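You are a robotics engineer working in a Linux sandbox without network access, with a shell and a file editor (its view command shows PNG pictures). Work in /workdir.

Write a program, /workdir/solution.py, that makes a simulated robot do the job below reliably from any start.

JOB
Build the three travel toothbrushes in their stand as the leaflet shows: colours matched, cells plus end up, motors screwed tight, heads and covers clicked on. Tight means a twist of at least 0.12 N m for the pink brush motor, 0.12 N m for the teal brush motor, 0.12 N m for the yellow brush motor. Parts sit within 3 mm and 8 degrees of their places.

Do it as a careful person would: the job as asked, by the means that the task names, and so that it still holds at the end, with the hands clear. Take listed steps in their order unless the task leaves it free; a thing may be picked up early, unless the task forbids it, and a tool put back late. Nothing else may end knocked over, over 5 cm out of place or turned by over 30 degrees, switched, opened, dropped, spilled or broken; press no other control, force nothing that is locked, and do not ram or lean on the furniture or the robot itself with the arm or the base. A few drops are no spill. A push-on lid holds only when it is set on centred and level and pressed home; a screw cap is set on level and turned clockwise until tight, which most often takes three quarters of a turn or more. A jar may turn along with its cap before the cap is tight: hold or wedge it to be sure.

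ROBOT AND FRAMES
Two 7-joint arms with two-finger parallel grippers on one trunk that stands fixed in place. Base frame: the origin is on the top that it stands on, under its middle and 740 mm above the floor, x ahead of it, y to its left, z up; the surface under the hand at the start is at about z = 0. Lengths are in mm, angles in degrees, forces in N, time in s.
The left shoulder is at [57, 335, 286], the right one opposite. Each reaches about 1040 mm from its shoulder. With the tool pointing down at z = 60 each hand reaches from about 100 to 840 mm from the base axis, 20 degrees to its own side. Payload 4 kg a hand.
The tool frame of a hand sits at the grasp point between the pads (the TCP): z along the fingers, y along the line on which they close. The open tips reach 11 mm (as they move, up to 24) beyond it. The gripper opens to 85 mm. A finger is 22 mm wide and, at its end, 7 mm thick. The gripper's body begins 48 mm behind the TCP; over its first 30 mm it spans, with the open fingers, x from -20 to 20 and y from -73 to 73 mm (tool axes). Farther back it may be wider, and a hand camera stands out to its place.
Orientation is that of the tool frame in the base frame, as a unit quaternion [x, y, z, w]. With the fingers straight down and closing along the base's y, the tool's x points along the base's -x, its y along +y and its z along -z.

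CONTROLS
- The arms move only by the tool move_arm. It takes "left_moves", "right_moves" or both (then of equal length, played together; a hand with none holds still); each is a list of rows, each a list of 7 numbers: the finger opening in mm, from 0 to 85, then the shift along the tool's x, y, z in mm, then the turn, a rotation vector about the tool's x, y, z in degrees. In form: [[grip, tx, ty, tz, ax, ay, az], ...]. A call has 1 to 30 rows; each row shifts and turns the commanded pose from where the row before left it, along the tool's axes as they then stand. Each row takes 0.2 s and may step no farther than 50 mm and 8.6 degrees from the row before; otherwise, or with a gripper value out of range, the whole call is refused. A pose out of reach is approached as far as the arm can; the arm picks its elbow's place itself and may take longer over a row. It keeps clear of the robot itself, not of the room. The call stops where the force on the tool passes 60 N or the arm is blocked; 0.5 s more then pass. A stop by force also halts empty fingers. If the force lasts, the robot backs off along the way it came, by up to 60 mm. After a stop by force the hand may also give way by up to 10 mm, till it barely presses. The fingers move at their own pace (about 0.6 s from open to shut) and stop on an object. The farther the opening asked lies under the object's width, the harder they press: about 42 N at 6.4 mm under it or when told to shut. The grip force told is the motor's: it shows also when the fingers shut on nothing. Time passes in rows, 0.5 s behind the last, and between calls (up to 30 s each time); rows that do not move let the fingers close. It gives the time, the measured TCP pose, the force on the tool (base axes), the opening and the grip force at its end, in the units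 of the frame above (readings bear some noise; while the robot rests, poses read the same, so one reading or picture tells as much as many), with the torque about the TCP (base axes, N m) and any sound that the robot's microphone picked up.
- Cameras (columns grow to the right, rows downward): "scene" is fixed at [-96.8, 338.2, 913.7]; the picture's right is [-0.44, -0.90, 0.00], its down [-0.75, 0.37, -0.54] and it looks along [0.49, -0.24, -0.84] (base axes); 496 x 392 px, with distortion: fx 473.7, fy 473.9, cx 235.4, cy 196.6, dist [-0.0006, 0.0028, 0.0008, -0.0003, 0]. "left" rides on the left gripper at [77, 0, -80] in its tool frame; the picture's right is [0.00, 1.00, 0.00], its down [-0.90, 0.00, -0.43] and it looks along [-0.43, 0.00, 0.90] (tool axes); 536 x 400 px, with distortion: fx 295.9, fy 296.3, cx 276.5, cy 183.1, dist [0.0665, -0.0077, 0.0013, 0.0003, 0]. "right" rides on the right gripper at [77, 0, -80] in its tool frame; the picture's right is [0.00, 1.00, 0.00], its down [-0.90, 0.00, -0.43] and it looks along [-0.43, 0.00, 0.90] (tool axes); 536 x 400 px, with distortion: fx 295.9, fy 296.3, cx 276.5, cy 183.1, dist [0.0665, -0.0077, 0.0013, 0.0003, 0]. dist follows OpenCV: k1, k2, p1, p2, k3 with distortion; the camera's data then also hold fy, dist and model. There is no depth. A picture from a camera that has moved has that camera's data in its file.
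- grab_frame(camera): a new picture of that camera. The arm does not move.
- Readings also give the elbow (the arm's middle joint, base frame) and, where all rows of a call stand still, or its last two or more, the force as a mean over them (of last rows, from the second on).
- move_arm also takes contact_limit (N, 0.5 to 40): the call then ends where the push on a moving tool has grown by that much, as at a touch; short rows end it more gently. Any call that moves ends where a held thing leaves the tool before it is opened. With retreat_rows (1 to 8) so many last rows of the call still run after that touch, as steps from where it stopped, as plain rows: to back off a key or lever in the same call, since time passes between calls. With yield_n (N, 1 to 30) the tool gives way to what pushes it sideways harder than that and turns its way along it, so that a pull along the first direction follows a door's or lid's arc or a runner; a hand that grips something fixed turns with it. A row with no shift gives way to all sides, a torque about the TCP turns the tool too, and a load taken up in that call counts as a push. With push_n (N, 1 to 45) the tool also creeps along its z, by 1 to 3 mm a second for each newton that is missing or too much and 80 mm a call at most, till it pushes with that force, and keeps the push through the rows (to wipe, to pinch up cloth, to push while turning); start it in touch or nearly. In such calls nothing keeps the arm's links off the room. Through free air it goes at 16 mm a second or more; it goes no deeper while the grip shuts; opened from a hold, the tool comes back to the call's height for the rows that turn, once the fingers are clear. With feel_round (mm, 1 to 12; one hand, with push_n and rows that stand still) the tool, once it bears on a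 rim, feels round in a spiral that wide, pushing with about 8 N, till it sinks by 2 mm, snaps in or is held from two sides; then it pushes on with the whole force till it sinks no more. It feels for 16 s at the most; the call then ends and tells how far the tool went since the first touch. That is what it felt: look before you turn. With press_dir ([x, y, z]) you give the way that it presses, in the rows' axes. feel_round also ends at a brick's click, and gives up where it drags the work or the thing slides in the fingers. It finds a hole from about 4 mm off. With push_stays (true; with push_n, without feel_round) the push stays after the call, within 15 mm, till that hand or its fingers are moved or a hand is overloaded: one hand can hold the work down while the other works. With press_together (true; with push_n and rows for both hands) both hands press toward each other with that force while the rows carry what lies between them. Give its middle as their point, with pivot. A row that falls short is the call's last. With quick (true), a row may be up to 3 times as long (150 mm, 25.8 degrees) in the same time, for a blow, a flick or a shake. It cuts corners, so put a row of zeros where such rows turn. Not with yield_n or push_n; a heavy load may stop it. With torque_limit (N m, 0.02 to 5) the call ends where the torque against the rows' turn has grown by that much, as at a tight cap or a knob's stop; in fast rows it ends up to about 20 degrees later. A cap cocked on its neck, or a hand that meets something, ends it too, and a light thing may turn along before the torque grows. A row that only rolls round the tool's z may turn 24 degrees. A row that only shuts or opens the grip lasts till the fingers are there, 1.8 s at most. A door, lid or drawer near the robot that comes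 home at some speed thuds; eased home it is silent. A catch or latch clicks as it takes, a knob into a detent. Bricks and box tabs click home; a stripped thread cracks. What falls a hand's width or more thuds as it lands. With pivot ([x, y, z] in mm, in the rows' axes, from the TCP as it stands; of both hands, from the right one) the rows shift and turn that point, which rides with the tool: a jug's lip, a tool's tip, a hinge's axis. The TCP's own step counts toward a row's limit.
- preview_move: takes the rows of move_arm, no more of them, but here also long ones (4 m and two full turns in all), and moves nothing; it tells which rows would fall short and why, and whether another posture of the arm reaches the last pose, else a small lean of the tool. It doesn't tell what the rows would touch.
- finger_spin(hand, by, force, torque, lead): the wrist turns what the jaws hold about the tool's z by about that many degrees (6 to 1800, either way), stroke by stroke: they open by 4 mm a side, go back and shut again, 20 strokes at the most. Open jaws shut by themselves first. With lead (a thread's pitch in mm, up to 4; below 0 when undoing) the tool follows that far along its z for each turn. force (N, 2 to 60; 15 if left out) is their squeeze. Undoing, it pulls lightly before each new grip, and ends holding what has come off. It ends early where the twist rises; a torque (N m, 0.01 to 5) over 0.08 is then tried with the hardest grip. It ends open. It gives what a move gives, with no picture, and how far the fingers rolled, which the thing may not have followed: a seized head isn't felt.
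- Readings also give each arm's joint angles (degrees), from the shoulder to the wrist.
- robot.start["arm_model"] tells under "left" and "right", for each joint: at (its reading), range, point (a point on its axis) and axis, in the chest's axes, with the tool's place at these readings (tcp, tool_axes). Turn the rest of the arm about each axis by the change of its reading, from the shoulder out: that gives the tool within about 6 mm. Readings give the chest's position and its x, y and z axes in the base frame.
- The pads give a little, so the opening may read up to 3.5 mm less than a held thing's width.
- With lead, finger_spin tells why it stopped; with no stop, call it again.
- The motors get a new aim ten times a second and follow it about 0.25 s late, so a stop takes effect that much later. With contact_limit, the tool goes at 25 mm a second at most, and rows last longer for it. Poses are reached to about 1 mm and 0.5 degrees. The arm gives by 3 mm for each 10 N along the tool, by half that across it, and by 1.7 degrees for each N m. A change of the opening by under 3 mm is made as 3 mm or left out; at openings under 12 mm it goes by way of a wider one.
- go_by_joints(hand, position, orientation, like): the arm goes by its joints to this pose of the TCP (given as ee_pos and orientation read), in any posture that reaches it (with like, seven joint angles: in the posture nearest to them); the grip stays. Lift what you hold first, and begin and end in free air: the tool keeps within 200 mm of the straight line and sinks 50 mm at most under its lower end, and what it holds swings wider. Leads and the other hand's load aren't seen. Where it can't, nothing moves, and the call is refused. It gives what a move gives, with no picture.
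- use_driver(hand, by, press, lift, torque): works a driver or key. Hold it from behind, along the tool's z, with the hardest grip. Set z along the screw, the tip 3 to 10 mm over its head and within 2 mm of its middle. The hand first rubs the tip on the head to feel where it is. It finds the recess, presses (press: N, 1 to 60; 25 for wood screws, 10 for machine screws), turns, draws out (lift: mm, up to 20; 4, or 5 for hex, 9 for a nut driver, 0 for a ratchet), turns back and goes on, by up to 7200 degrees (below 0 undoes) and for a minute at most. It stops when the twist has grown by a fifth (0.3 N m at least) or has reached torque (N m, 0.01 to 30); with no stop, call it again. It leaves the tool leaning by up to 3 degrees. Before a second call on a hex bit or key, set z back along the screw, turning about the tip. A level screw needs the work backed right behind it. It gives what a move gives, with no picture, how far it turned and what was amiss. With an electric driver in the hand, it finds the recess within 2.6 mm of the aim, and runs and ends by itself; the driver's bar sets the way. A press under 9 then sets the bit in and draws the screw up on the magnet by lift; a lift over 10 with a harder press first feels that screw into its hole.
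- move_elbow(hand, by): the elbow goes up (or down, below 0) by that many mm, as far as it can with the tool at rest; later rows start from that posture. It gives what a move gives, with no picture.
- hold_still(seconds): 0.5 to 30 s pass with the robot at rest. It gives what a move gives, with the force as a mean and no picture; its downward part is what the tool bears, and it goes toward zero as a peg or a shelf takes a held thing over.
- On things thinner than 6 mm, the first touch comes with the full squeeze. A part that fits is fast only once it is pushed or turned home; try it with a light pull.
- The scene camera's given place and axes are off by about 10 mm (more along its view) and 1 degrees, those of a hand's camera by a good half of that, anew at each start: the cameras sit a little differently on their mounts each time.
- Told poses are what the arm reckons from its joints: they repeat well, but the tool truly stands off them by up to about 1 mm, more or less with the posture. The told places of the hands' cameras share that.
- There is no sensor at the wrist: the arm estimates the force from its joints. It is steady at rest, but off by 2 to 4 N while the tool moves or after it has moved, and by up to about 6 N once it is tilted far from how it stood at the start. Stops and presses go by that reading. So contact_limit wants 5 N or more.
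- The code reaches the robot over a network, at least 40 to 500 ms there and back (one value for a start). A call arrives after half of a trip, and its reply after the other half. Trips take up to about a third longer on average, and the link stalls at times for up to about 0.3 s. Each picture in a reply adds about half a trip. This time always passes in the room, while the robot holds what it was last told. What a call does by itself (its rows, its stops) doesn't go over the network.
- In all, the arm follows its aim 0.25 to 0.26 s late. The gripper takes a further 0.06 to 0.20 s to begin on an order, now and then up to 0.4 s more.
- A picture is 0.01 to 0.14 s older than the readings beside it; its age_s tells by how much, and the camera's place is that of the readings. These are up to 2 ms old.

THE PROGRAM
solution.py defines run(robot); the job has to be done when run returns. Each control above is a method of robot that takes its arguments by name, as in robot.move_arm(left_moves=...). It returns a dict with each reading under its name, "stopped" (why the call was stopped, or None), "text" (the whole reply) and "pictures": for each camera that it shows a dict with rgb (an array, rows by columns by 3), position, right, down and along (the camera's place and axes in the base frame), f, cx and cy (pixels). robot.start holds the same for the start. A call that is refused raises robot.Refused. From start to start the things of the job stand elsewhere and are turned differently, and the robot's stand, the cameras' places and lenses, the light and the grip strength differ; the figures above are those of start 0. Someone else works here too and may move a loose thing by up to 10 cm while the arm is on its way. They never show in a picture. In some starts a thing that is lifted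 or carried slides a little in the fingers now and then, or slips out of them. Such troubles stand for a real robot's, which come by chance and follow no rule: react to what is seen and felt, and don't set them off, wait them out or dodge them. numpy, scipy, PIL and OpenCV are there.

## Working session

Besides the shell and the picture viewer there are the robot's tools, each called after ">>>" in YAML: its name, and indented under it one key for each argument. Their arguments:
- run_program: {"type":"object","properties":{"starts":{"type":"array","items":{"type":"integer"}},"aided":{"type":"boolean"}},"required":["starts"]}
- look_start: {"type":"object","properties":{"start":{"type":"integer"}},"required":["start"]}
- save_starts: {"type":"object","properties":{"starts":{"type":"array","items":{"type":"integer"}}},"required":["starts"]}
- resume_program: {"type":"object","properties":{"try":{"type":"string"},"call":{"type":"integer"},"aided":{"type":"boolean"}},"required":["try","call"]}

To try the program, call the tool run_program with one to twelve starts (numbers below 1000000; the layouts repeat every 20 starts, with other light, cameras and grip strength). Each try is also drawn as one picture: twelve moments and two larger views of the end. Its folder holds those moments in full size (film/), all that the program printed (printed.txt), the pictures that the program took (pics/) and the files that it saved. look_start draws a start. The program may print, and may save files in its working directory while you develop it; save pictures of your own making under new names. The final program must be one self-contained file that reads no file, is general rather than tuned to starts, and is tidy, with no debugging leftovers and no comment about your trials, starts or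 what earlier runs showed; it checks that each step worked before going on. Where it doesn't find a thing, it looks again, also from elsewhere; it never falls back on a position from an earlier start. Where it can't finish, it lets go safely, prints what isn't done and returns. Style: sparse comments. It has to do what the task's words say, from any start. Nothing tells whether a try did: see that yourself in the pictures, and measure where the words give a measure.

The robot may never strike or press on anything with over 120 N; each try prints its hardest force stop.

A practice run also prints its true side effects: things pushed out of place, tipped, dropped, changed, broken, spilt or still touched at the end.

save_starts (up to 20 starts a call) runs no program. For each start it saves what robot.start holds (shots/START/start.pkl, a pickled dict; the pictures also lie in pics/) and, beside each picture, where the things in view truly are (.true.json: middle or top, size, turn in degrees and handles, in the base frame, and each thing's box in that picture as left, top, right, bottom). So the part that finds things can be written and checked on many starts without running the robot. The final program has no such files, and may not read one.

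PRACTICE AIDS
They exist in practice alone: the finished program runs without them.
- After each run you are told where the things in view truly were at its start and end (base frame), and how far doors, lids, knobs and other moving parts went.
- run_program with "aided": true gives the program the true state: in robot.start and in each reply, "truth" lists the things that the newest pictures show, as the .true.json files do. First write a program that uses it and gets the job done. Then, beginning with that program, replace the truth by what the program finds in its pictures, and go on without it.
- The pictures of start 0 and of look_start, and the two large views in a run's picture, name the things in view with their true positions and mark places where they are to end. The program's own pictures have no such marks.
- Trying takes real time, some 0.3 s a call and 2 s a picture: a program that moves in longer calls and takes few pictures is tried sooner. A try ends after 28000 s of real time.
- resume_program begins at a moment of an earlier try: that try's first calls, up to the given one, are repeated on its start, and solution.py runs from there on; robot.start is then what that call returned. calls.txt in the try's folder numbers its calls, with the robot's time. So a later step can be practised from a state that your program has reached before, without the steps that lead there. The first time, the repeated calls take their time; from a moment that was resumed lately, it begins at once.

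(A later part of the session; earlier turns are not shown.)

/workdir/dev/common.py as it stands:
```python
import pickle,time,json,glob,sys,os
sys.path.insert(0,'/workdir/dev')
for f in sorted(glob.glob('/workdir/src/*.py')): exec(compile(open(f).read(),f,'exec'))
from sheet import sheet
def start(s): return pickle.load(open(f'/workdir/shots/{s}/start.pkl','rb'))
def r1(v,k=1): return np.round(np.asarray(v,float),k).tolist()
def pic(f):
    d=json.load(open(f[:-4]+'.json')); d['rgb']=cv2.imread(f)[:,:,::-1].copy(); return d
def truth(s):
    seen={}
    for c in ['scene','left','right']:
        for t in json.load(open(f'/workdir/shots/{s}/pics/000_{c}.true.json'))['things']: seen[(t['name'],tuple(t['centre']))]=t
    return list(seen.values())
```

```bash
cd /workdir; cat src/a_geom.py src/d_kin.py src/e_body.py src/h_job.py
```

```text
"""Builds the three travel toothbrushes in their stand, step by step as the leaflet shows.

Lengths are in mm. A pose is a point and a rotation matrix in the base frame.
"""
import itertools
from collections import namedtuple

import cv2
import numpy as np
from scipy.ndimage import map_coordinates
from scipy.optimize import least_squares
from scipy.spatial.distance import cdist
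from scipy.spatial.transform import Rotation

UP = np.array([0.0, 0.0, 1.0])
COLOURS = ("pink", "teal", "yellow")


class Trouble(Exception):
    """A step that did not work out."""


class Balk(Trouble):
    """The arm at work can't get to a place, where the other one might."""


def norm(v):
    return np.linalg.norm(v, axis=-1)


def unit(v):
    v = np.asarray(v, float)
    return v / (np.linalg.norm(v, axis=-1, keepdims=True) + 1e-12)


def at(p, z):
    return np.array([p[0], p[1], z], float)


def ramp(x, zero, one):
    return np.clip((x - zero) / (one - zero), 0, 1)


def lattice(*axes):
    return np.stack(np.meshgrid(*axes, indexing="ij"), -1).reshape(-1, len(axes)).astype(float)


def heading(degrees):
    a = np.radians(degrees)
    return np.stack([np.cos(a), np.sin(a), 0 * a], -1)


def bearing(v):
    return float(np.degrees(np.arctan2(v[1], v[0])))


def turn(axis, degrees):
    return Rotation.from_rotvec(unit(axis) * degrees, degrees=True).as_matrix()


def angle(a, b):
    return float(np.degrees(np.arccos(np.clip(unit(a) @ unit(b), -1, 1))))


def across(axis):
    """Two unit vectors square to the axis and to each other."""
    u = unit(np.cross(UP if abs(axis[2]) < 0.9 else [0.0, 1.0, 0.0], axis))
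    return u, np.cross(axis, u)


def hand_frame(yaw, lean=0.0):
    """Fingers down with the camera facing along yaw; a lean tips the fingers that way too."""
    ahead = heading(yaw)
    side = np.cross(UP, ahead)
    return turn(side, -lean) @ np.column_stack([-ahead, side, -UP])


def balls(points, radius):
    points = np.reshape(points, (-1, 3))
    return np.column_stack([points, np.broadcast_to(radius, len(points))])


def rod(a, b, radius):
    return balls(np.linspace(a, b, 2 + int(norm(np.subtract(b, a)) / (0.6 * radius))), radius)


# ---------------------------------------------------------------- the arms' geometry

def spin(axis, degrees):
    """Rotation matrices about one axis for an array of angles."""
    a = np.radians(degrees)[..., None, None]
    k = np.cross(np.eye(3), axis)
    return np.eye(3) + np.sin(a) * k + (1 - np.cos(a)) * (k @ k)


def zyz(R, flip):
    """Euler angles about z, y, z; flip (1 or -1) is the sign of the middle one."""
    b = flip * np.arccos(np.clip(R[..., 2, 2], -1, 1))
    a = np.arctan2(flip * R[..., 1, 2], flip * R[..., 0, 2])
    c = np.arctan2(flip * R[..., 2, 1], -flip * R[..., 2, 0])
    return np.degrees(np.stack([a, b, c], -1))


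class Chain:
    """Forward and inverse kinematics of one arm, for many postures at once."""

    def __init__(self, start, side):
        model = start["arm_model"][side]
        chest, origin = np.array(start["chest axes"]).T, np.array(start["chest position"])
        self.low, self.high = np.array(model["range"], float).T
        self.axes = unit(np.array(model["axis"]) @ chest.T)
        self.points = np.array(model["point"]) @ chest.T + origin
        u, _, vt = np.linalg.svd(chest @ np.array(model["tool_axes"]).T)
        self.tcp, self.tool = chest @ model["tcp"] + origin, u @ vt
        points, axes, tcp, tool = self.forward(-np.array([model["at"]]))
        self.points, self.axes, self.tcp, self.tool = points[0], axes[0], tcp[0], tool[0]
        self.signs = np.sign([a[1 if k % 2 else 2] for k, a in enumerate(self.axes)])
        self.shoulder = at(self.points[0], self.points[1, 2])
        self.upper, self.fore = np.diff(self.points[1:6:2, 2])
        self.hand = self.tcp[2] - self.points[5, 2]

    def forward(self, q):
        """Points on the joints' axes, the axes, and the tool's pose."""
        R, shift = np.tile(np.eye(3), (len(q), 1, 1)), np.zeros((len(q), 3))
        points, axes = [], []
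        for k in range(7):
            points.append(R @ self.points[k] + shift)
            axes.append(R @ self.axes[k])
            R = R @ spin(self.axes[k], q[:, k])
            shift = points[k] - R @ self.points[k]
        return np.stack(points, 1), np.stack(axes, 1), R @ self.tcp + shift, R @ self.tool

    def follow(self, q, p, R, rounds=3):
        """The nearest postures that bring the tool to these poses, and whether they do."""
        for k in range(rounds + 1):
            points, axes, tcp, tool = self.forward(q)
            miss = np.concatenate([p - tcp, 300 * Rotation.from_matrix(R @ tool.transpose(0, 2, 1)).as_rotvec()], 1)
            if k == rounds:
                return q, norm(miss) < 1.0
            J = np.concatenate([np.cross(axes, tcp[:, None] - points), 300 * axes], 2)
            step = J @ np.linalg.solve(J.transpose(0, 2, 1) @ J + 25 * np.eye(6), miss[..., None])
            q = q + np.degrees(step[..., 0])

    def postures(self, p, R, swivels):
        """Postures for the poses, with the elbow swung from its highest by each swivel; and their poses' numbers."""
        wrist = p - self.hand * R[:, :, 2] - self.shoulder
        reach = norm(wrist)
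        fold = (reach ** 2 - self.upper ** 2 - self.fore ** 2) / (2 * self.upper * self.fore)
        pose, swivel = [g.ravel() for g in np.meshgrid(np.nonzero((fold > -0.85) & (fold < 0.985))[0], swivels)]
        if not len(pose):
            return np.zeros((0, 7)), pose
        wrist, reach, bend = wrist[pose], reach[pose, None], np.degrees(np.arccos(fold[pose]))
        line = wrist / reach
        top = unit(UP - line * line[:, 2:])
        a = np.radians(swivel)[:, None]
        out = np.cos(a) * top + np.sin(a) * np.cross(line, top)
        run = (reach ** 2 + self.upper ** 2 - self.fore ** 2) / (2 * reach)
        z = unit(run * line + np.sqrt(self.upper ** 2 - run ** 2) * out)
        y = self.signs[3] * unit(np.cross(z, line))
        upper = np.stack([np.cross(y, z), y, z], -1)
        fore = upper @ spin(self.axes[3], bend)
        rest = fore.transpose(0, 2, 1) @ R[pose] @ self.tool.T
        q = np.vstack([np.column_stack([zyz(upper, s), bend * self.signs[3], zyz(rest, w)])
                       for s, w in itertools.product((1, -1), repeat=2)]) * self.signs
        pose = np.tile(pose, 4)
        near = self.slack(q) > -4
        if not near.any():
            return q[near], pose[near]
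        q, good = self.follow(q[near], p[pose[near]], R[pose[near]])
        good &= self.slack(q) > 0
        return q[good], pose[near][good]

    def slack(self, q):
        return np.minimum(q - self.low, self.high - q).min(-1)


# ---------------------------------------------------------------- the robot's body

CAMERA = np.array([77.0, 0.0, -80.0])
LINK = 50.0
PARKED = np.array([8.0, -5.0, 0.0, 60.0, 0.0, 105.0, 90.0])
MARGINS = np.array([0.0, 1.0, 3.0, 3.0, 4.0, 4.0, 5.0, 5.0, 5.0])


def tip_reach(width):
    """How far the fingertips stand beyond the TCP."""
    return np.sqrt(57.0 ** 2 - (width / 2 - 5.5) ** 2) - 32.8


def hand_boxes(width):
    """The half of the hand on the tool's +y side, as boxes: low and high x, y and z."""
    tip, y = tip_reach(width), width / 2
    return np.array([
        [(-11, 11), (y, y + 8), (tip - 20, tip)],
        [(-12, 12), (y, y + 15), (tip - 38, tip - 20)],
        [(-14, 14), (y + 3, y + 32), (tip - 60, tip - 38)],
        [(-20, 20), (y + 6, max(66, y + 32)), (-52, tip - 60)],
        [(-20, 20), (0, 73), (-105, -48)],
        [(-40, 40), (0, 45), (-160, -78)],
        [(60, 102), (0, 15), (-112, -72)],
        [(30, 90), (0, 8), (-145, -100)],
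        [(0, 90), (0, 46), (-170, -140)],
    ], float)


def finger_corners(width):
    corners = np.array([lattice(*box) for box in hand_boxes(width)[:3]])
    return np.concatenate([corners, corners * [1, -1, 1]])


def mast():
    """The post between the arms."""
    foot = [circle(np.zeros(3), UP, z, 39, 24)[0] for z in (12, 30)]
    plate = lattice(np.linspace(-101, 57, 18), np.linspace(-22, 22, 6), [94])
    return np.vstack([balls(foot, 12.0), balls([0, 0, 55], 42.0), balls(plate, 10.0),
                      rod((-8, 0, 100), (-200, 0, 900), 22.0)])


def link_points(chain, q):
    """Points along the middle of the upper arm, the forearm and the wrist."""
    points, _, tcp, tool = chain.forward(q)
    joints = [np.broadcast_to(chain.shoulder, tcp.shape), points[:, 3], points[:, 5], tcp - 170 * tool[:, :, 2]]
    return np.concatenate([np.linspace(a, b, n + 1, axis=1)[:, 1:] for a, b, n in zip(joints, joints[1:], (9, 7, 3))], 1)


def hand_gaps(p, R, width, load, spheres, walls, most=40.0):
    """For poses of a hand with its load: the gap to spheres and walls, and its lowest point's height."""
    boxes = hand_boxes(width)
    middles, halves, radii = boxes.mean(2), np.diff(boxes)[..., 0] / 2, MARGINS
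    if load is not None:
        held = load.spheres()[::2]
        held[:, 1] = abs(held[:, 1])
        middles, halves = np.vstack([middles, held[:, :3]]), np.vstack([halves, 0 * held[:, :3]])
        radii = np.r_[radii, held[:, 3]]

    def farthest(direction):
        d = direction @ R
        d[:, 1] = abs(d[:, 1])
        return p @ direction + (d @ middles.T + abs(d) @ halves.T + radii).max(1)

    gap = np.min([np.full(len(p), most)] + [offset - farthest(normal) for normal, offset in walls], 0)
    i, j = np.nonzero(cdist(p - 55 * R[:, :, 2], spheres[:, :3]) - spheres[:, 3] < 150 + most)
    local = np.einsum("nk,nkl->nl", spheres[j, :3] - p[i], R[i]).astype(np.float32)
    local[:, 1] = abs(local[:, 1])
    pairs = np.full(len(i), np.inf, np.float32)
    for middle, half, radius in zip(np.float32(middles), np.float32(halves), np.float32(radii)):
        out = np.maximum(abs(local - middle) - half, 0)
        pairs = np.minimum(pairs, np.sqrt(np.einsum("nk,nk->n", out, out)) - radius)
    np.minimum.at(gap, i, pairs - spheres[j, 3])
    return gap, -farthest(-UP)


# ---------------------------------------------------------------- getting to know the table

# Places and headings from which the left hand surveys the table; the right hand takes their mirror images.
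LOOKOUTS = ((580, 130, 0), (580, 190, -90), (430, 130, 180), (200, 200, 180), (230, 220, -90), (330, 250, 90),
            (300, 150, 0))
STEPS = ("handle", "cell", "ring", "motor", "head", "cover")


def part_for(kind, brush):
    return kind, None if kind in ("cell", "ring") else brush.colour


class Scout:
    def __init__(self, robot):
        self.room, readings = Room(), dict(robot.start)
        self.arms = self.room.arms = [Arm(robot, side, self.room, readings) for side in ("left", "right")]
        self.room.busy = self.arms[0]
        self.surveys = 0
        self.mishaps = (Trouble, robot.Refused, ValueError)
        body = np.vstack([arm.spheres() for arm in self.arms])
        for normal, least in (((0, 1, 0), 400), ((0, -1, 0), 400), ((1, 0, 0), 720)):
            self.room.walls.append((np.array(normal, float), max(least, (body[:, :3] @ normal + body[:, 3]).max())))

    arm = property(lambda self: self.room.busy)

    def willing(self):
        """The arms, the one at work first unless it has been balked more often."""
        return sorted(self.arms, key=lambda arm: (arm.balks, arm is not self.arm))

    def use(self, arm):
        for other in self.arms:
            if other is not arm:
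                self.room.busy = other
                other.park()
        self.room.busy = arm
        return arm

    def survey(self):
        """Pictures of the whole table from both hands; each survey looks from other places."""
        rng, views = np.random.default_rng(self.surveys), []
        for arm in self.willing():
            self.use(arm).jaws(85)
            sign = np.sign(arm.chain.shoulder[1])
            left = list(np.array(LOOKOUTS) + bool(self.surveys) * rng.uniform(-1, 1, (len(LOOKOUTS), 3)) * (70, 70, 35))
            while left:
                poses = [(n, (x, sign * y, 400 + up), hand_frame(sign * yaw + off, lean), abs(off) / 20 + up / 60 + abs(lean) / 15)
                         for n, (x, y, yaw) in enumerate(left) for off in (-20, 0, 20) for up in (0, 50) for lean in (0, 15)]
                numbers, p, R, cost = map(np.array, zip(*poses))
                found = arm.options(p, R, cost, arm.q, least=self.room.headroom, pull=0.02)
                if not found:
                    break
                left.pop(numbers[found[0][2]])
                arm.travel(*[option[1] for option in found])
                arm.play([np.zeros(6)] * 2)
                views.append(arm.look())
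        self.surveys += 1
        return views

    def mask(self, views, *spheres):
        for view in views:
            view.remount(view.arm.mount).block(np.vstack((view.robot,) + spheres), view.hulls, margin=8)

    def furnish(self, views):
        """Finds the stand, the leaflet, the wall behind it and the clutter; tells whether it could."""
        room = self.room
        self.mask(views, mast())
        score, room.stand = max((find_stand([view], (380, 0), 380) for view in views),
                                key=lambda found: found[0], default=(0, None))
        if score < 0.25:
            return False
        for arm in self.arms:
            arm.mount = calibrate([v for v in views if v.arm is arm], room.stand, arm.mount)[0]
        self.mask(views, mast())
        leaflet = find_leaflet(views)
        note('furnish', round(score, 2), leaflet is not None and r1(leaflet, 0))  # dev
        if leaflet is None:
            return False
        face = unit(np.cross(leaflet[1] - leaflet[0], leaflet[2] - leaflet[0]))
        sheet = slab(leaflet - 9 * face * np.sign(face[2]), 12.0)
        self.mask(views, mast(), sheet)
        room.fixtures = np.vstack([mast(), sheet, find_clutter(views)])
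        back = heading(90.0 * round(bearing(leaflet[2] - leaflet[0]) / 90))
        room.walls = [(back, max((leaflet @ back).max() + 30, 400))]
        return True

    def calibrate(self, arm, views):
        """Looks at the stand from all round to learn how the hand's camera sits; gives these views."""
        room, taken, close = self.room, [], []
        self.use(arm)
        for ranges, slant in (((170, 220), 12), ((250,), 45)) * 3:
            found = arm.viewpoints(room.stand.middle, (), arm.q, ranges, slant, size=40)
            if found:
                costs, postures, _ = map(np.array, zip(*found))
                sides = arm.chain.forward(postures)[3][:, :, 1]
                alike = sum(np.maximum(sides @ y, 0) ** 2 for y in taken)
                arm.travel(*postures[np.argsort(costs + 4 * alike)])
                taken.append(arm.R[:, 1])
                arm.play([np.zeros(6)] * 2)
                close.append(arm.look())
        mount, stand, misfit = calibrate([v for v in views if v.arm is arm] + close, room.stand, arm.mount)
        note(arm.side, 'mount', r1(mount, 2), r1(stand.middle, 2), r1(stand.yaw), round(misfit, 2))  # dev
        arm.mount, room.stand = mount, stand
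        return close

    def missing(self):
        """The parts that are neither on a brush nor in a hand."""
        wanted = [part_for(kind, brush) for brush in self.room.brushes for kind in STEPS if kind not in brush.heights]
        for arm in self.arms:
            if arm.load is not None:
                wanted.remove((arm.load.kind, arm.load.colour))
        return wanted

    def search(self, views):
        """Finds the boards and the loose parts in a survey's pictures."""
        room = self.room
        self.mask(views, room.fixtures, *(brush.spheres() for brush in room.brushes))
        boards = find_boards(views)
        room.boards = boards + [old for old in room.boards if all(norm(old.middle - new.middle) > 130 for new in boards)]
        wanted = self.missing()
        found = find_parts(views, wanted, room, (400, 0), 600, known=room.loose)
        for part in found:
            wanted.remove((part.kind, part.colour))
        room.loose = found + [p for p in room.loose if (p.kind, p.colour) in wanted and not any(map(p.overlaps, found))]
        note('search: boards', len(room.boards), 'missing', wanted, 'weak', [(p.name, round(p.score, 2)) for p in found if p.score < 0.6])  # dev

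    def look_again(self):
        views = self.survey()
        self.mask(views, self.room.fixtures)
        score, stand = find_stand(views, self.room.stand.middle, 240)
        if score > 0.2 and norm(stand.middle - self.room.stand.middle) + abs(stand.yaw - self.room.stand.yaw) > 5:
            self.room.put_stand(stand)
        self.search(views)

    def prepare(self):
        room = self.room
        for arm in self.arms:
            arm.slide(at(arm.p, 400), rest=0)
        views = []
        while not self.furnish(views):
            if self.surveys > 2:
                raise Trouble("the stand or the leaflet isn't to be seen")
            views += self.survey()
        room.headroom = 100.0
        for arm in self.arms[::-1]:
            views += self.calibrate(arm, views)
        room.brushes = [Brush(room.stand.order[k], room.stand.socket(room.stand.order[k])) for k in (1, 0, 2)]
        self.search(views)
        room.headroom = 82.0
```

```bash
cd /workdir; cat src/f_find.py
```

```text
# ---------------------------------------------------------------- finding the stand and the furniture

DECK = 24.0
PITCH = 70.0
COLLAR = (DECK - 0.1, 19.0, DECK, 19.0, "own")


class Stand:
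    """Where the stand is: the middle of its top, its heading, and its sockets' colours along that."""

    def __init__(self, middle, yaw, order):
        self.middle, self.yaw, self.order = np.array(middle, float), yaw, order

    def socket(self, colour):
        return self.middle + (self.order.index(colour) - 1) * PITCH * heading(self.yaw)

    def under(self, points):
        return (abs((points - self.middle) @ turn(UP, self.yaw))[..., :2] < (108, 30)).all(-1)

    def spheres(self):
        local = lattice(np.linspace(-104, 104, 36), np.linspace(-26, 26, 9), [-4])
        return balls(self.middle + local @ turn(UP, self.yaw).T, 4.5)


def find_stand(views, near, span):
    """The best row of three coloured rings at the height of the stand's top, and its score."""
    axis = np.arange(-span, span + 1, 2.0)
    grid = lattice(near[0] + axis, near[1] + axis, [DECK])
    r = norm(lattice(*[np.arange(-26, 27, 2)] * 2)).reshape(27, 27)
    ring, rim = (r > 14) & (r < 19), (r > 22) & (r < 26)
    maps = {c: cv2.filter2D(agreed(views, c, grid).reshape(len(axis), -1), -1, ring / ring.sum() - rim / rim.sum())
            for c in COLOURS}
    yaws = np.arange(0, 180, 1.5)
    best = (-1.0, None)
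    for order in itertools.permutations(COLOURS):
        cells = np.argsort(-maps[order[1]].ravel())[:150]
        ij = np.stack(np.divmod(cells, len(axis)))[:, :, None]
        step = heading(yaws).T[:2, None] * PITCH / 2
        each = np.array([map_coordinates(maps[c], ij + k * step, order=1) for k, c in zip((-1, 0, 1), order)])
        score = (each.min(0) + each.mean(0)) / 2
        i, j = np.unravel_index(score.argmax(), score.shape)
        if score[i, j] > best[0]:
            best = (score[i, j], Stand(grid[cells[i]], yaws[j], order))
    return best


def calibrate(views, stand, mount):
    """How a hand's camera truly sits, from its views of the stand; also the stand and the misfit in pixels."""
    seen = []
    for view in views:
        score, here = find_stand([view.remount(mount)], stand.middle, 120)
        for colour in stand.order:
            guess = (here if score > 0.3 and norm(here.middle - stand.middle) < 25 else stand).socket(colour)
            fit = Fit([view], SHAPES["socket"], colour, guess, UP, (4, 4, 0.04 * norm(view.eye - guess), 0, 0, 0), reach=5)
            if fit.match > 0.7 and fit.count > 100:
                seen += [(view, colour, points - fit.base, pixels, normals) for _, points, pixels, normals in fit.edges]
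    if len({id(s[0]) for s in seen}) < 2:
        return mount, stand, np.inf

    def misfit(x):
        now = Stand(x[6:9], x[9], stand.order)
        gaps = [((view.remount(x[:6]).project(now.socket(colour) + offsets) - pixels) * normals).sum(1)
                for view, colour, offsets, pixels, normals in seen]
        return np.concatenate(gaps + [x[:3] / 0.8, x[3:6] / 5, [(x[8] - DECK) * 2]])

    x = np.r_[mount, stand.middle, stand.yaw]
    for scale in (2.0, 0.3):
        x = least_squares(misfit, x, loss="soft_l1", f_scale=scale).x
    return x[:6], Stand(x[6:9], x[9], stand.order), float(np.percentile(abs(misfit(x)), 85))


def matched_points(views):
    """Points in the room, from features that two views share."""
    sift, features, found = cv2.SIFT_create(contrastThreshold=0.02), [], [np.zeros((0, 3))]
    for view in views:
        grey = np.uint8(255 * np.clip(view.hsv[2] / 1.1, 0, 1))
        keys, words = sift.detectAndCompute(grey, np.uint8(view.depth > 0))
        if len(keys) > 1:
            features.append((view.eye, view.rays([k.pt for k in keys]), unit(np.sqrt(words))))
    for (eye_a, rays_a, words_a), (eye_b, rays_b, words_b) in itertools.combinations(features, 2):
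        base = eye_b - eye_a
        likeness = words_a @ words_b.T
        likeness[abs(unit(np.cross(base, rays_a)) @ rays_b.T) > 0.012] = 0
        first, second = np.argsort(-likeness, 1)[:, :2].T
        rows = np.arange(len(first))
        best, other = likeness[rows, first], likeness[rows, second]
        a, b = rays_a, rays_b[first]
        cos = (a * b).sum(1)
        far_a = (a @ base - cos * (b @ base)) / (1 - cos ** 2 + 1e-9)
        far_b = cos * far_a - b @ base
        good = (best > 0.9) & (1 - best < 0.6 * (1 - other)) & (cos < 0.985) & (np.minimum(far_a, far_b) > 100)
        found.append((eye_a + far_a[:, None] * a + eye_b + far_b[:, None] * b)[good] / 2)
    return np.vstack(found)


def find_leaflet(views):
    """The corners of the leaflet on its easel (foot, foot, top, top), or None."""
    points = matched_points(views)
    points = points[(points[:, 2] > 45) & (points[:, 2] < 380) & (norm(points[:, :2]) > 150)]
    if len(points) < 60:
        return None
    a, b, c = points[np.random.default_rng(0).integers(len(points), size=(3, 600))]
    normals = unit(np.cross(b - a, c - a))
    on = (abs(points @ normals.T - (a * normals).sum(1)) < 6) & (norm(normals[:, :2]) > 0.6)
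    on = on[:, on.sum(0).argmax()]
    if on.sum() < max(60, 0.3 * len(points)):
        return None
    for _ in range(3):
        middle = points[on].mean(0)
        normal = np.linalg.svd(points[on] - middle, full_matrices=False)[2][2]
        on = abs((points - middle) @ normal) < 7
    along, rise = across(normal)
    ends = np.percentile((points[on] - middle) @ along, (0.5, 99.5)) + (-25, 25)
    heights = np.array([0, np.percentile(points[on, 2], 99.5) + 22])
    return np.array([middle + s * along + (z - middle[2]) / rise[2] * rise for z in heights for s in ends])


def slab(corners, radius):
    """Spheres that fill a four-cornered sheet."""
    a, b, c, _ = corners
    st = lattice(*[np.linspace(0, 1, int(norm(e - a) / radius) + 2) for e in (b, c)])
    return balls(a + st @ [b - a, c - a], radius)


def ground_map(views, names, z, share, step):
    """The table's grid, and how much of these colours it has at a height."""
    xs, ys = np.arange(-250, 1050, step), np.arange(-750, 750, step)
    grid = lattice(xs, ys, [z]).reshape(len(xs), len(ys), 3)
    return grid, agreed(views, names, grid, share)


def opened(mask, size):
    disc = cv2.getStructuringElement(cv2.MORPH_ELLIPSE, (size, size))
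    return cv2.morphologyEx(np.uint8(mask), cv2.MORPH_OPEN, disc)


def find_clutter(views):
    """Spheres over whatever big dark or green things stand on the table."""
    grid, low = ground_map(views, "black green", 15, 0.5, 10)
    solid = opened((low > 0.5) & (ground_map(views, "black green", 45, 0.5, 10)[1] > 0.5), 6)
    feet = grid[::2, ::2][cv2.dilate(solid, np.ones((2, 2)))[::2, ::2] > 0]
    return balls(np.concatenate([feet + z * UP for z in (5, 35, 65)]), 22.0)


class Board:
    """A wooden tray with two rows of three pegs."""
    top = 8.0

    def __init__(self, middle, yaw):
        self.middle, self.R = at(middle, 0), turn(UP, yaw)
        self.pegs = self.middle + lattice([-58, 0, 58], [-26, 26], [0]) @ self.R.T

    def under(self, points):
        return (abs((points - self.middle) @ self.R)[..., :2] < (84, 49)).all(-1)

    def spheres(self):
        top = lattice(np.linspace(-80, 80, 24), np.linspace(-45, 45, 14), [4])
        return balls(self.middle + top @ self.R.T, 4.5)


def find_boards(views):
    grid, wood = ground_map(views, "wood", 8, 0.8, 2)
    count, labels = cv2.connectedComponents(opened(cv2.blur(wood, (5, 5)) > 0.45, 17))
    boards = []
    for k in range(1, count):
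        middle, (a, b), yaw = cv2.minAreaRect(np.float32(grid[labels == k][:, :2]))
        if 130 < max(a, b) < 200 and 70 < min(a, b) < 125:
            boards.append(Board(middle, yaw + 90 * (a < b)))
    return boards


# ---------------------------------------------------------------- finding the parts

class Part:
    """A part of a brush: the middle of its lower end and its axis, as last seen."""

    def __init__(self, kind, colour, base, axis, score=0.0):
        self.kind, self.colour, self.shape = kind, colour, SHAPES[kind]
        self.base, self.axis, self.score = base, axis, score
        self.name = f"{colour} {kind}" if colour else kind

    @property
    def middle(self):
        return self.base + self.shape.middle * self.axis

    @property
    def lying(self):
        return abs(self.axis[2]) < 0.7

    def spheres(self):
        if self.kind == "ring":
            return balls(circle(self.base, self.axis, 2, 11, 16)[0], 3.0)
        out = [np.zeros((0, 4))]
        for h0, r0, h1, r1, _ in self.shape.cones:
            r = max(r0, r1)
            ends = np.clip([h0, h1], 0.6 * r, self.shape.length - 0.6 * r)
            out.append(rod(*(self.base + h * self.axis for h in ends), r))
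        return np.vstack(out)

    def moved(self, p, R):
        return Part(self.kind, self.colour, p + R @ self.base, R @ self.axis)

    def overlaps(self, other):
        a, b = self.spheres(), other.spheres()
        return (norm(a[:, None, :3] - b[:, :3]) < 0.6 * (a[:, 3:] + b[:, 3])).any()

    def fitted(self, views, slack, reach, either_way=False):
        """The part as these views show it, scored; either_way also tries it end for end."""
        found = []
        for way in (1, -1)[:1 + either_way]:
            tilt = slack / 4
            fit = Fit(views, self.shape, self.colour, self.middle - way * self.shape.middle * self.axis,
                      way * self.axis, (slack, slack, slack / 4, tilt, tilt, 2 * slack), reach=reach)
            part = Part(self.kind, self.colour, fit.base, fit.axis)
            part.match, part.like = fit.match, likeness(views, self.shape, self.colour, fit.base, fit.axis)
            part.score = (part.match + part.like) / 2 - 0.08 * (part.axis[2] < -0.7)
            found.append(part)
        return max(found, key=lambda p: p.score)


class Brush(Part):
    """What stands in one socket so far: its axis, and how high the lower end of each part sits."""

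    def __init__(self, colour, socket):
        self.kind, self.colour, self.name = "brush", colour, f"{colour} brush"
        self.base, self.axis, self.heights = at(socket, 0), UP, {}

    shape = property(lambda self: Shape(self.cones(self.heights)))
    top = property(lambda self: self.point(max(self.shape.length, DECK)))

    def point(self, height):
        return self.base + height * self.axis

    def cones(self, heights):
        return [(max(z + h0, DECK), r0, z + h1, r1, cue) for kind, z in heights.items()
                for h0, r0, h1, r1, cue in SHAPES[kind].cones if kind != "cell" or z + h1 > 63]

    def measure(self, views, doubt=None):
        """Takes the brush's place and lean from these views; a part in doubt may or may not be on it."""
        maybe = self.cones({doubt: HOLDS[doubt].seat} if doubt else {})
        sure = {kind: z for kind, z in self.heights.items() if kind != doubt}
        shape = Shape([], [(DECK,) + rim[1:] for rim in SHAPES["socket"].rims])
        if sure or doubt:
            bore = [(sure["handle"] + 58, 7.7, "dark", 1)] if sure and "motor" not in sure else []
            shape = Shape([COLLAR] + self.cones(sure), bore, [c[:4] + (None,) for c in maybe if c[4] != "clear"])
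        lean = 1.2 * bool(sure)
        fit = Fit(views, shape, self.colour, self.base, unit(self.axis + UP), (4, 4, 0.5, lean, lean, 0),
                  reach=10, pivot=max(DECK, 1.6 * shape.middle))
        note('   measure', self.name, r1(fit.base + self.top[2] * fit.axis), r1(np.degrees(fit.axis[:2])), round(fit.match, 2), fit.count)  # dev
        self.fit = fit  # dev
        if fit.match < 0.45 or fit.count < 30 or angle(fit.axis, UP) > 5:
            return False
        self.base, self.axis = fit.base - fit.base[2] * fit.axis, fit.axis
        return True

    def gauge(self, views, kind):
        """How high these views show a part to sit, or None if it isn't there."""
        z = HOLDS[kind].seat
        if kind == "cell":
            levels = np.arange(67, 110, 2.0)
            green = levels[agreed(views, "green", self.point(levels[:, None])) > 0.6]
            spots = circle(self.base, self.axis, 58, 3, 12)[0]
            shine = [view.read(view.hsv[2] * (1 - view.hsv[1]), view.project(spots)).mean() for view in views]
            note('   cell', r1(shine, 2), len(green))  # dev
            self.fit = shine, len(green)  # dev
            return green.max() - 48 if len(green) > 2 else z if np.mean(shine) > 0.2 else None
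        rest = {other: height for other, height in self.heights.items() if other != kind}
        shape = Shape(self.cones({kind: z}), others=[COLLAR] + self.cones(rest))
        fit = Fit(views, shape, self.colour, self.base, self.axis, (1.5, 1.5, 4, 1.2, 1.2, 0), pivot=z)
        note('   gauge', kind, round(z + fit.moved[2], 1), round(fit.match, 2), fit.count)  # dev
        self.fit = fit  # dev
        return z + fit.moved[2] if fit.match > (0.7 if kind == "ring" else 0.5) and fit.moved[2] > -4.5 else None


def probes(shape, colour):
    """Points from a part's middle that must show a colour (to some degree), and points that must not."""
    if shape is SHAPES["ring"]:
        def around(r):
            return circle(np.zeros(3), UP, 0, r, 12)[0]
        return [("dark", 0.7, around(12))], ("dark", np.vstack([around(5), around(18)]))
    inside, names = [], set()
    for h0, _, h1, _, cue in shape.cones:
        if cue and h1 - h0 > 5:
            name = colour if cue in ("own", "clear") else cue
            names.add(name)
            heights = np.arange(h0 + 3, h1 - 1, 5) - shape.middle
            inside.append((name, 0.4 if cue == "clear" else 0.8, lattice([0], [0], heights)))
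    beside = [circle(np.zeros(3), UP, h * shape.middle, shape.radius + 6, 4)[0] for h in (-0.6, 0, 0.6)]
    ends = np.tile(lattice([0], [0], [-shape.middle - 8, shape.middle + 8]), (3, 1))
    return inside, (" ".join(names), np.vstack(beside + [ends]))


def propose(views, kind, colour, seeds, count, share):
    """The likeliest poses of a part that stands or lies on these points."""
    shape = SHAPES[kind]
    axes = [UP] if kind == "ring" else [UP, -UP] + list(heading(np.arange(0, 360, 15.0)))
    frames = np.array([np.vstack([across(a), a]) for a in axes])
    rest = [shape.middle] if kind == "ring" else [shape.middle, shape.length - shape.middle] + [shape.radius] * 24
    inside, (names, outside) = probes(shape, colour)
    likely = []
    for chunk in (seeds[k:k + 600] for k in range(0, len(seeds), 600)):
        middles = chunk[:, None] + np.outer(rest, UP)
        score = np.concatenate([agreed(views, name, middles[:, :, None] + points @ frames, share) / full
                                for name, full, points in inside], 2).clip(0, 1).mean(2)
        i, j = np.nonzero(score > 0.45)
        if len(i):
            spill = agreed(views, names, middles[i, j, None] + outside @ frames[j]).mean(1)
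            likely.append((middles[i, j], j, score[i, j] - spill))
    if not likely:
        return []
    middles, j, score = map(np.concatenate, zip(*likely))
    out = []
    while len(out) < count and score.max() > 0.35:
        k = score.argmax()
        out.append(Part(kind, colour, middles[k] - shape.middle * axes[j[k]], axes[j[k]], score[k]))
        score[(norm(middles - middles[k]) < 18) & ((j < 2) == (j[k] < 2))] = 0
    return out


def seeds_for(views, kind, colour, grid, share):
    """The points of a square grid on the table at which a part of this look may rest."""
    if kind != "ring":
        return grid[agreed(views, colour or "dark green", grid + 6 * UP, share) > 0.2]
    ring = np.uint8(abs(norm(lattice(*[np.arange(-15, 16, 3)] * 2)) - 12) < 1.6).reshape(11, 11)
    seeds = []
    for level, allowed in ((grid, True), (grid + 9 * UP, grid[:, 2] == Board.top)):
        dark = agreed(views, "dark", level + 2 * UP, share).reshape(round(len(grid) ** 0.5), -1)
        seeds.append(level[(cv2.filter2D(dark, -1, ring / ring.sum()).ravel() > 0.15) & allowed])
    return np.vstack(seeds)


def find_parts(views, wanted, room, near, span, known=()):
    """The parts of a list of (kind, colour) that these views show within a square of the table.

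    Parts that are known from before are preferred where they still fit. What isn't found at first
    is sought again as something that is hidden in many of the views.
    """
    axis = np.arange(-span, span + 1, 3.0)
    grid = lattice(near[0] + axis, near[1] + axis, [0])
    grid[:, 2] = room.floor(grid)
    guesses, candidates, left = list(known), [], list(wanted)
    for share in (0.5, 1.0):
        seeds = {}
        for kind, colour in sorted(set(left), key=str):
            if (colour or kind) not in seeds:
                seeds[colour or kind] = seeds_for(views, kind, colour, grid, share)
            guesses += propose(views, kind, colour, seeds[colour or kind], 3 + 2 * wanted.count((kind, colour)), share)
        for guess in guesses:
            close = sorted((v for v in views if v.sees(guess.middle, v.project(guess.middle))),
                           key=lambda v: norm(v.eye - guess.middle))[:6]
            if close and all(norm((guess.middle - brush.base)[:2]) > 24 for brush in room.brushes):
                reach = np.clip(1700 / norm(close[len(close) // 2].eye - guess.middle), 4, 9)
                part = guess.fitted(close, 4, reach, either_way=guess.kind != "ring")
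                candidates.append((part.score + 0.1 * (guess in known), part))
        guesses, left, found = [], list(wanted), []
        for _, part in sorted(candidates, key=lambda entry: -entry[0]):
            if part.score > 0.4 and (part.kind, part.colour) in left and not any(map(part.overlaps, found)):
                left.remove((part.kind, part.colour))
                found.append(part)
    room.candidates = [c[1] for c in candidates]  # dev
    return found
```

```bash
cd /workdir; cat dev/hooks.py dev/off.py dev/build.sh dev/lg.sh dev/load.py; ls runs | tail -30
```

```text
import pickle, time, traceback, os, sys
def r1(v, k=1): return np.round(np.asarray(v, float), k).tolist()
STATE = {}
LOG = open('log.txt', 'w')
def note(*a): print(f"[{STATE.get('t', 0):.0f}|{time.process_time():.0f}|{STATE['spy'].n if 'spy' in STATE else 0}]", *a, file=LOG, flush=True)
_print = print
def print(*a, **k):
    if 'file' not in k: note('!!', *a)
    _print(*a, **k)
class Spy:
    def __init__(s, robot): s.r = robot; s.start = robot.start; s.Refused = robot.Refused; s.n = 0; s.pics = []; STATE['spy'] = s; s.last = robot.start; s.truth = None; s.out = open('shots.pks', 'wb'); s.moves = open('moves.pks', 'wb')
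    def __getattr__(s, name):
        def call(**kw):
            try: o = getattr(s.r, name)(**kw)
            except s.Refused as e: note('REFUSED', name, str(e)[:150]); raise
            s.n += 1
            if name == 'grab_frame':
                job = STATE.get('job'); arm = [a for a in job.arms if a.side == kw['camera']][0]; f = sys._getframe(2); stack = []
                while f and len(stack) < 4: stack.append(f.f_code.co_name); f = f.f_back
                p = dict(o['pictures'][kw['camera']], side=kw['camera'], truth=o.get('truth'), n=s.n, mount=arm.mount, stack=stack, step=STATE.get('step'),
                         load=arm.load and (arm.load.kind, arm.load.colour, arm.load.base.copy(), arm.load.axis.copy()),
                         brushes=[(b.colour, b.base.copy(), b.axis.copy(), dict(b.heights)) for b in job.room.brushes],
                         loose=[(b.kind, b.colour, b.base.copy(), b.axis.copy()) for b in job.room.loose],
                         read={k: v for k, v in s.last.items() if k not in ('text', 'truth', 'pictures', 'arm_model')})
                p['rgb'] = cv2.imencode('.png', p['rgb'])[1]; pickle.dump(p, s.out); s.out.flush(); s.truth = o.get('truth')
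            else:
                keep = lambda r: {k: v for k, v in r.items() if k.startswith(('left_', 'right_', 'stopped')) or k == 't'}
                pickle.dump((s.n, name, kw, keep(s.last), keep(o), STATE.get('step')), s.moves); s.moves.flush()
                s.last = o; STATE['t'] = o['t']
                extra = [x[:130] for x in o['text'].split('\n') if not x.startswith(('left_', 'right_', 'chest', 't:', 'left joints', 'right joints', 'stops so', 'hardest')) and 'as much as was asked' not in x and 'amount asked' not in x]
                if extra: note('call', name, extra)
            return o
        return call
def _truth(self, load, brush):
    T = STATE['spy'].truth
    if not T: return
    if load is not None:
        held = load.moved(self.arm.p, self.arm.R); c = held.base + held.shape.length / 2 * held.axis
        t = min((t for t in T if load.kind in t['name']), key=lambda t: norm(c - t['centre']), default=None)
        if t: note('   TRUE load off (tool)', r1((t['centre'] - c) @ self.arm.R), 'tilt', t['tilt'], 'vs', r1(angle(held.axis, UP)))
    ts = [t for t in T if norm((t['centre'] - brush.base)[:2]) < 20 and 'stand' not in t['name']]
    note('   TRUE', [(t['name'].split()[-1], r1((t['centre'] - brush.point(t['centre'][2]))[:2]), t['foot_top_z'][0], t['tilt'], t['yaw']) for t in ts])
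Job.truth = _truth
def _checkpoint(self):
    r = self.room; n = STATE['spy'].n + STATE.get('n0', 0)
    pickle.dump(dict(model=STATE['spy'].start['arm_model'], fixtures=r.fixtures, walls=r.walls, headroom=r.headroom, stand=(r.stand.middle, r.stand.yaw, r.stand.order),
                     boards=[(b.middle, bearing(b.R[:, 0])) for b in r.boards], loose=[(b.kind, b.colour, b.base, b.axis) for b in r.loose],
                     brushes=[(b.colour, b.base, b.axis, dict(b.heights)) for b in r.brushes], mounts=[a.mount for a in self.arms], arm=self.arms.index(self.arm), surveys=self.surveys),
                open(f'state_{n}.pkl', 'wb'))
    note('checkpoint', n)
Job.checkpoint = _checkpoint
def restore(robot, path):
    S = pickle.load(open(path, 'rb')); robot.start.setdefault('arm_model', S['model'])
    job = Job(robot); r = job.room
    r.fixtures, r.walls, r.headroom, r.stand = S['fixtures'], S['walls'], S['headroom'], Stand(*S['stand'])
    r.boards = [Board(*b) for b in S['boards']]; r.loose = [Part(*b) for b in S['loose']]
    for c, base, axis, h in S['brushes']:
        b = Brush(c, base); b.base, b.axis, b.heights = base, axis, h; r.brushes.append(b)
    for a, m in zip(job.arms, S['mounts']): a.mount = m
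    r.busy, job.surveys = job.arms[S['arm']], S['surveys']; STATE['n0'] = int(path.split('_')[-1][:-4])
    return job
def dev_run(robot, state=None, until=None):
    spy = Spy(robot)
    job = STATE['job'] = restore(spy, state) if state else Job(spy)
    try:
        if not state: job.prepare(); job.checkpoint()
        for kind in STEPS:
            if kind == until: break
            for brush in job.room.brushes:
                if kind not in brush.heights:
                    note('==', kind, brush.name); STATE['step'] = (kind, brush.colour)
                    job.build(kind, brush); job.checkpoint()
        print('DONE')
    except Exception: print(traceback.format_exc()[-700:])
    job.withdraw()
    import resource; note('memory', resource.getrusage(resource.RUSAGE_SELF).ru_maxrss // 1024)
exec(open('/workdir/dev/load.py').read())
src=open('/workdir/dev/hooks.py').read()
STATE={}
exec(src[src.index('def restore'):src.index('def dev_run')])
class Fake:
    class Refused(Exception): pass
    def __init__(s,st): s.start=st
def job_at(run,s,n,parked=True):
    st=dict(start(s)); job=restore(Fake(st),glob.glob(f'/workdir/runs/{run}_start{s}*/state_{n}.pkl')[0])
    for a in job.arms:
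        _,_,p,R=a.chain.forward(PARKED[None]); r=a.readings
        r[a.side+'_joint angles']=PARKED.copy(); r[a.side+'_ee_pos']=p[0]; r[a.side+'_orientation']=Rotation.from_matrix(R[0]).as_quat(); a.aim=p[0],R[0]
    return job
def moves(run,s):
    out=[]
    with open(glob.glob(f'/workdir/runs/{run}_start{s}*/moves.pks')[0],'rb') as f:
        while True:
            try: out.append(pickle.load(f))
            except Exception: break
    return out
def pose_at(job,run,s,n):
    m=[m for m in moves(run,s) if m[0]<=n][-1]; job.arms[0].readings.update(m[4])
    for a in job.arms: a.aim=a.p,a.R; a.grip=a.width
#!/bin/bash
# usage: build.sh "args of dev_run"
cd /workdir; (cat src/[a-z]*.py dev/hooks.py; echo "def run(robot): dev_run(robot, $1)") > solution.py; python3 -m py_compile solution.py
#!/bin/bash
# lg.sh run start [grep -v pattern]
cut -c1-${W:-190} /workdir/runs/$1_start$2*/log.txt | grep -v -E "${3:-XXXX}"
exec(open('/workdir/dev/common.py').read())
def note(*a): pass
def shots(run,s):
    out=[]
    with open(glob.glob(f'/workdir/runs/{run}_start{s}*/shots.pks')[0],'rb') as f:
        while True:
            try: p=pickle.load(f)
            except Exception: break
            out.append(p)
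    return out
def view(p,mount=None,load=False):
    q=dict(p,rgb=cv2.imdecode(p['rgb'],1)); v=View(q,p['mount'] if mount is None else mount); s=v.side=p['side']; r=p['read']
    v.p=np.array(r[s+'_ee_pos']); v.Rt=Rotation.from_quat(r[s+'_orientation']).as_matrix(); v.width=r[s+'_grip_width']
    v.hulls=list(v.p+finger_corners(v.width)@v.Rt.T)
    return v.block(np.zeros((0,4)),v.hulls)
def bgr(p): return cv2.imdecode(p['rgb'],1)[:,:,::-1].copy()
020_start5
020_start7
021_start0
021_start3
022_start0
023_start0
023_start1
023_start2
023_start3
023_start4
023_start5
023_start6
023_start8
024_start10
024_start11
024_start12
024_start13
024_start14
024_start15
024_start3
024_start9
026_start10
026_start11
026_start15
026_start16
026_start17
026_start18
026_start19
026_start7
026_start9
```

```bash
cd /workdir; W=260 dev/lg.sh 026 15 'push|felt|TRUE|measure' | tail -60
```

```text
[978|74|587]    stroke [44.0, 69.0, -72.0, 69.0, 64.0, 82.0, 42.0] [97.0, 60.0, 59.0, 72.0, -51.0, 75.0, -69.0] links [107.7, 39.0] sunk 1.7 [-2.7, -6.7, 18.5] -0.05
[994|74|597]    stroke [44.0, 69.0, -72.0, 70.0, 64.0, 81.0, 42.0] [97.0, 60.0, 59.0, 72.0, -50.0, 74.0, -69.0] links [107.9, 39.5] sunk 1.1 [-2.6, -5.9, 19.3] -0.04
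[1007|74|607]    gauge motor 51.9 0.89 132
[1007|74|607] checkpoint 607
[1007|74|607] == motor yellow brush
[1007|75|607]   plan yellow motor right 3.1 True
[1020|75|613]    refind yellow motor [308.0, 22.5, 12.4] [-0.96, 0.28, 0.03] 0.93 0.9
[1029|76|618]    at grasp [-0.2, 0.2, -0.1] 0.71 0.91 lean 58.2
[1031|76|619]    width 25.6 26.5
[1051|77|633]    load [-0.0, 0.2, 0.6, 0.1, 1.8, -0.1, 0.0] amount 0.22 match 0.59 0.5 107 width 25.6
[1056|77|637]    insert motor (0, 0) height 55.5 [-0.1, -2.3, 7.5]
[1067|77|646]    gauge motor 55.4 0.99 132
[1092|78|655]    stroke [63.0, 50.0, -2.0, 68.0, 2.0, 61.0, 69.0] [89.0, 60.0, 57.0, 70.0, -49.0, 75.0, -79.0] links [96.7, 83.5] sunk 1.1 [-2.6, -0.8, 15.3] -0.07
[1110|78|666]    stroke [44.0, 59.0, -47.0, 67.0, 42.0, 70.0, 45.0] [87.0, 58.0, 51.0, 70.0, -44.0, 72.0, -82.0] links [97.9, 97.0] sunk 1.3 [-3.8, -1.5, 17.2] -0.22
[1128|78|677]    stroke [42.0, 61.0, -52.0, 67.0, 46.0, 72.0, 44.0] [86.0, 58.0, 49.0, 69.0, -43.0, 71.0, -82.0] links [98.1, 99.1] sunk 1.2 [-3.4, -2.5, 16.6] 0.01
[1144|78|686]    stroke [43.0, 60.0, -50.0, 67.0, 44.0, 71.0, 44.0] [87.0, 57.0, 50.0, 70.0, -43.0, 71.0, -82.0] links [98.8, 98.8] sunk 1.3 [-2.4, -1.1, 15.3] -0.13
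[1163|78|698]    stroke [43.0, 60.0, -49.0, 67.0, 44.0, 71.0, 44.0] [87.0, 58.0, 50.0, 70.0, -43.0, 71.0, -82.0] links [99.2, 98.1] sunk 0.4 [-3.9, -0.3, 19.3] -0.09
[1180|78|708]    stroke [42.0, 61.0, -52.0, 67.0, 47.0, 72.0, 43.0] [86.0, 57.0, 49.0, 70.0, -42.0, 70.0, -83.0] links [98.7, 99.3] sunk 0.4 [-2.5, -0.9, 17.8] 0.01
[1192|78|718]    gauge motor 51.8 0.94 133
[1192|78|718] checkpoint 718
[1192|78|718] == motor pink brush
[1192|79|718]   plan pink motor right 3.9 True
[1205|79|724]    refind pink motor [389.6, 27.7, 12.3] [-0.41, 0.91, -0.01] 0.96 0.92
[1216|80|732]    at grasp [0.4, -0.1, -0.3] 0.89 0.97 lean 60.4
[1217|80|733]    width 25.6 26.3
[1248|81|750]    load [0.2, 0.0, -0.5, -0.0, -1.0, 0.0, 0.0] amount 0.13 match 0.54 0.51 107 width 25.6
[1256|81|757]    insert motor (0, 0) height 55.6 [-1.2, -2.4, 7.8]
[1276|82|769]    gauge motor 55.1 0.96 134
[1303|82|783] call move_arm ["right hand out of reach, approached as far as the arm can: row 3 (row 3: the arm would meet the robot's body; short by 0.0 mm and "]
[1303|82|783] !! pink brush, motor: the right arm fell short
[1303|82|783] 
[1307|82|786] call move_arm ['right hand out of reach, approached as far as the arm can: row 3 (row 3: the arm would meet the other arm; short by 4.0 mm and 0.0']
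[1307|82|786] !! pink brush, motor: the right arm fell short
[1307|82|786] 
[1308|82|788] call move_arm ['right hand out of reach, approached as far as the arm can: row 1 (row 1: the arm would meet the other arm; short by 17.0 mm and 0.']
[1308|82|788] !! pink brush, motor: the right arm fell short
[1308|82|788] 
[1310|82|790] call move_arm ['right hand out of reach, approached as far as the arm can: row 1 (row 1: the arm would meet the other arm; short by 17.0 mm and 0.']
[1310|82|790] !! pink brush, motor: the right arm fell short
[1310|82|790] 
[1312|82|792] call move_arm ['right hand out of reach, approached as far as the arm can: row 1 (row 1: the arm would meet the other arm; short by 17.0 mm and 0.']
[1312|82|792] !! pink brush, motor: the right arm fell short
[1312|82|792] 
[1314|82|794] call move_arm ['right hand out of reach, approached as far as the arm can: row 1 (row 1: the arm would meet the other arm; short by 17.0 mm and 0.']
[1314|82|794] !! pink brush, motor: the right arm fell short
[1314|82|794] 
[1316|82|796] call move_arm ['right hand out of reach, approached as far as the arm can: row 1 (row 1: the arm would meet the other arm; short by 17.0 mm and 0.']
[1316|82|796] !! pink brush, motor: the right arm fell short
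[1316|82|796] 
[1316|82|796] !! Traceback (most recent call last):
  File "solution.py", line 1993, in dev_run
    job.build(kind, brush); job.checkpoint()
    ~~~~~~~~~^^^^^^^^^^^^^
  File "solution.py", line 1893, in build
    raise Trouble(f"the {kind} of the {brush.name} isn't in place")
<run_path>.Trouble: the motor of the pink brush isn't in place

[1317|82|798] call move_arm ['right hand out of reach, approached as far as the arm can: row 1 (row 1: the arm would meet the other arm; short by 17.0 mm and 0.']
[1317|82|798] !! The right arm stays where it is: the right arm fell short
[1319|82|800] memory 349
```

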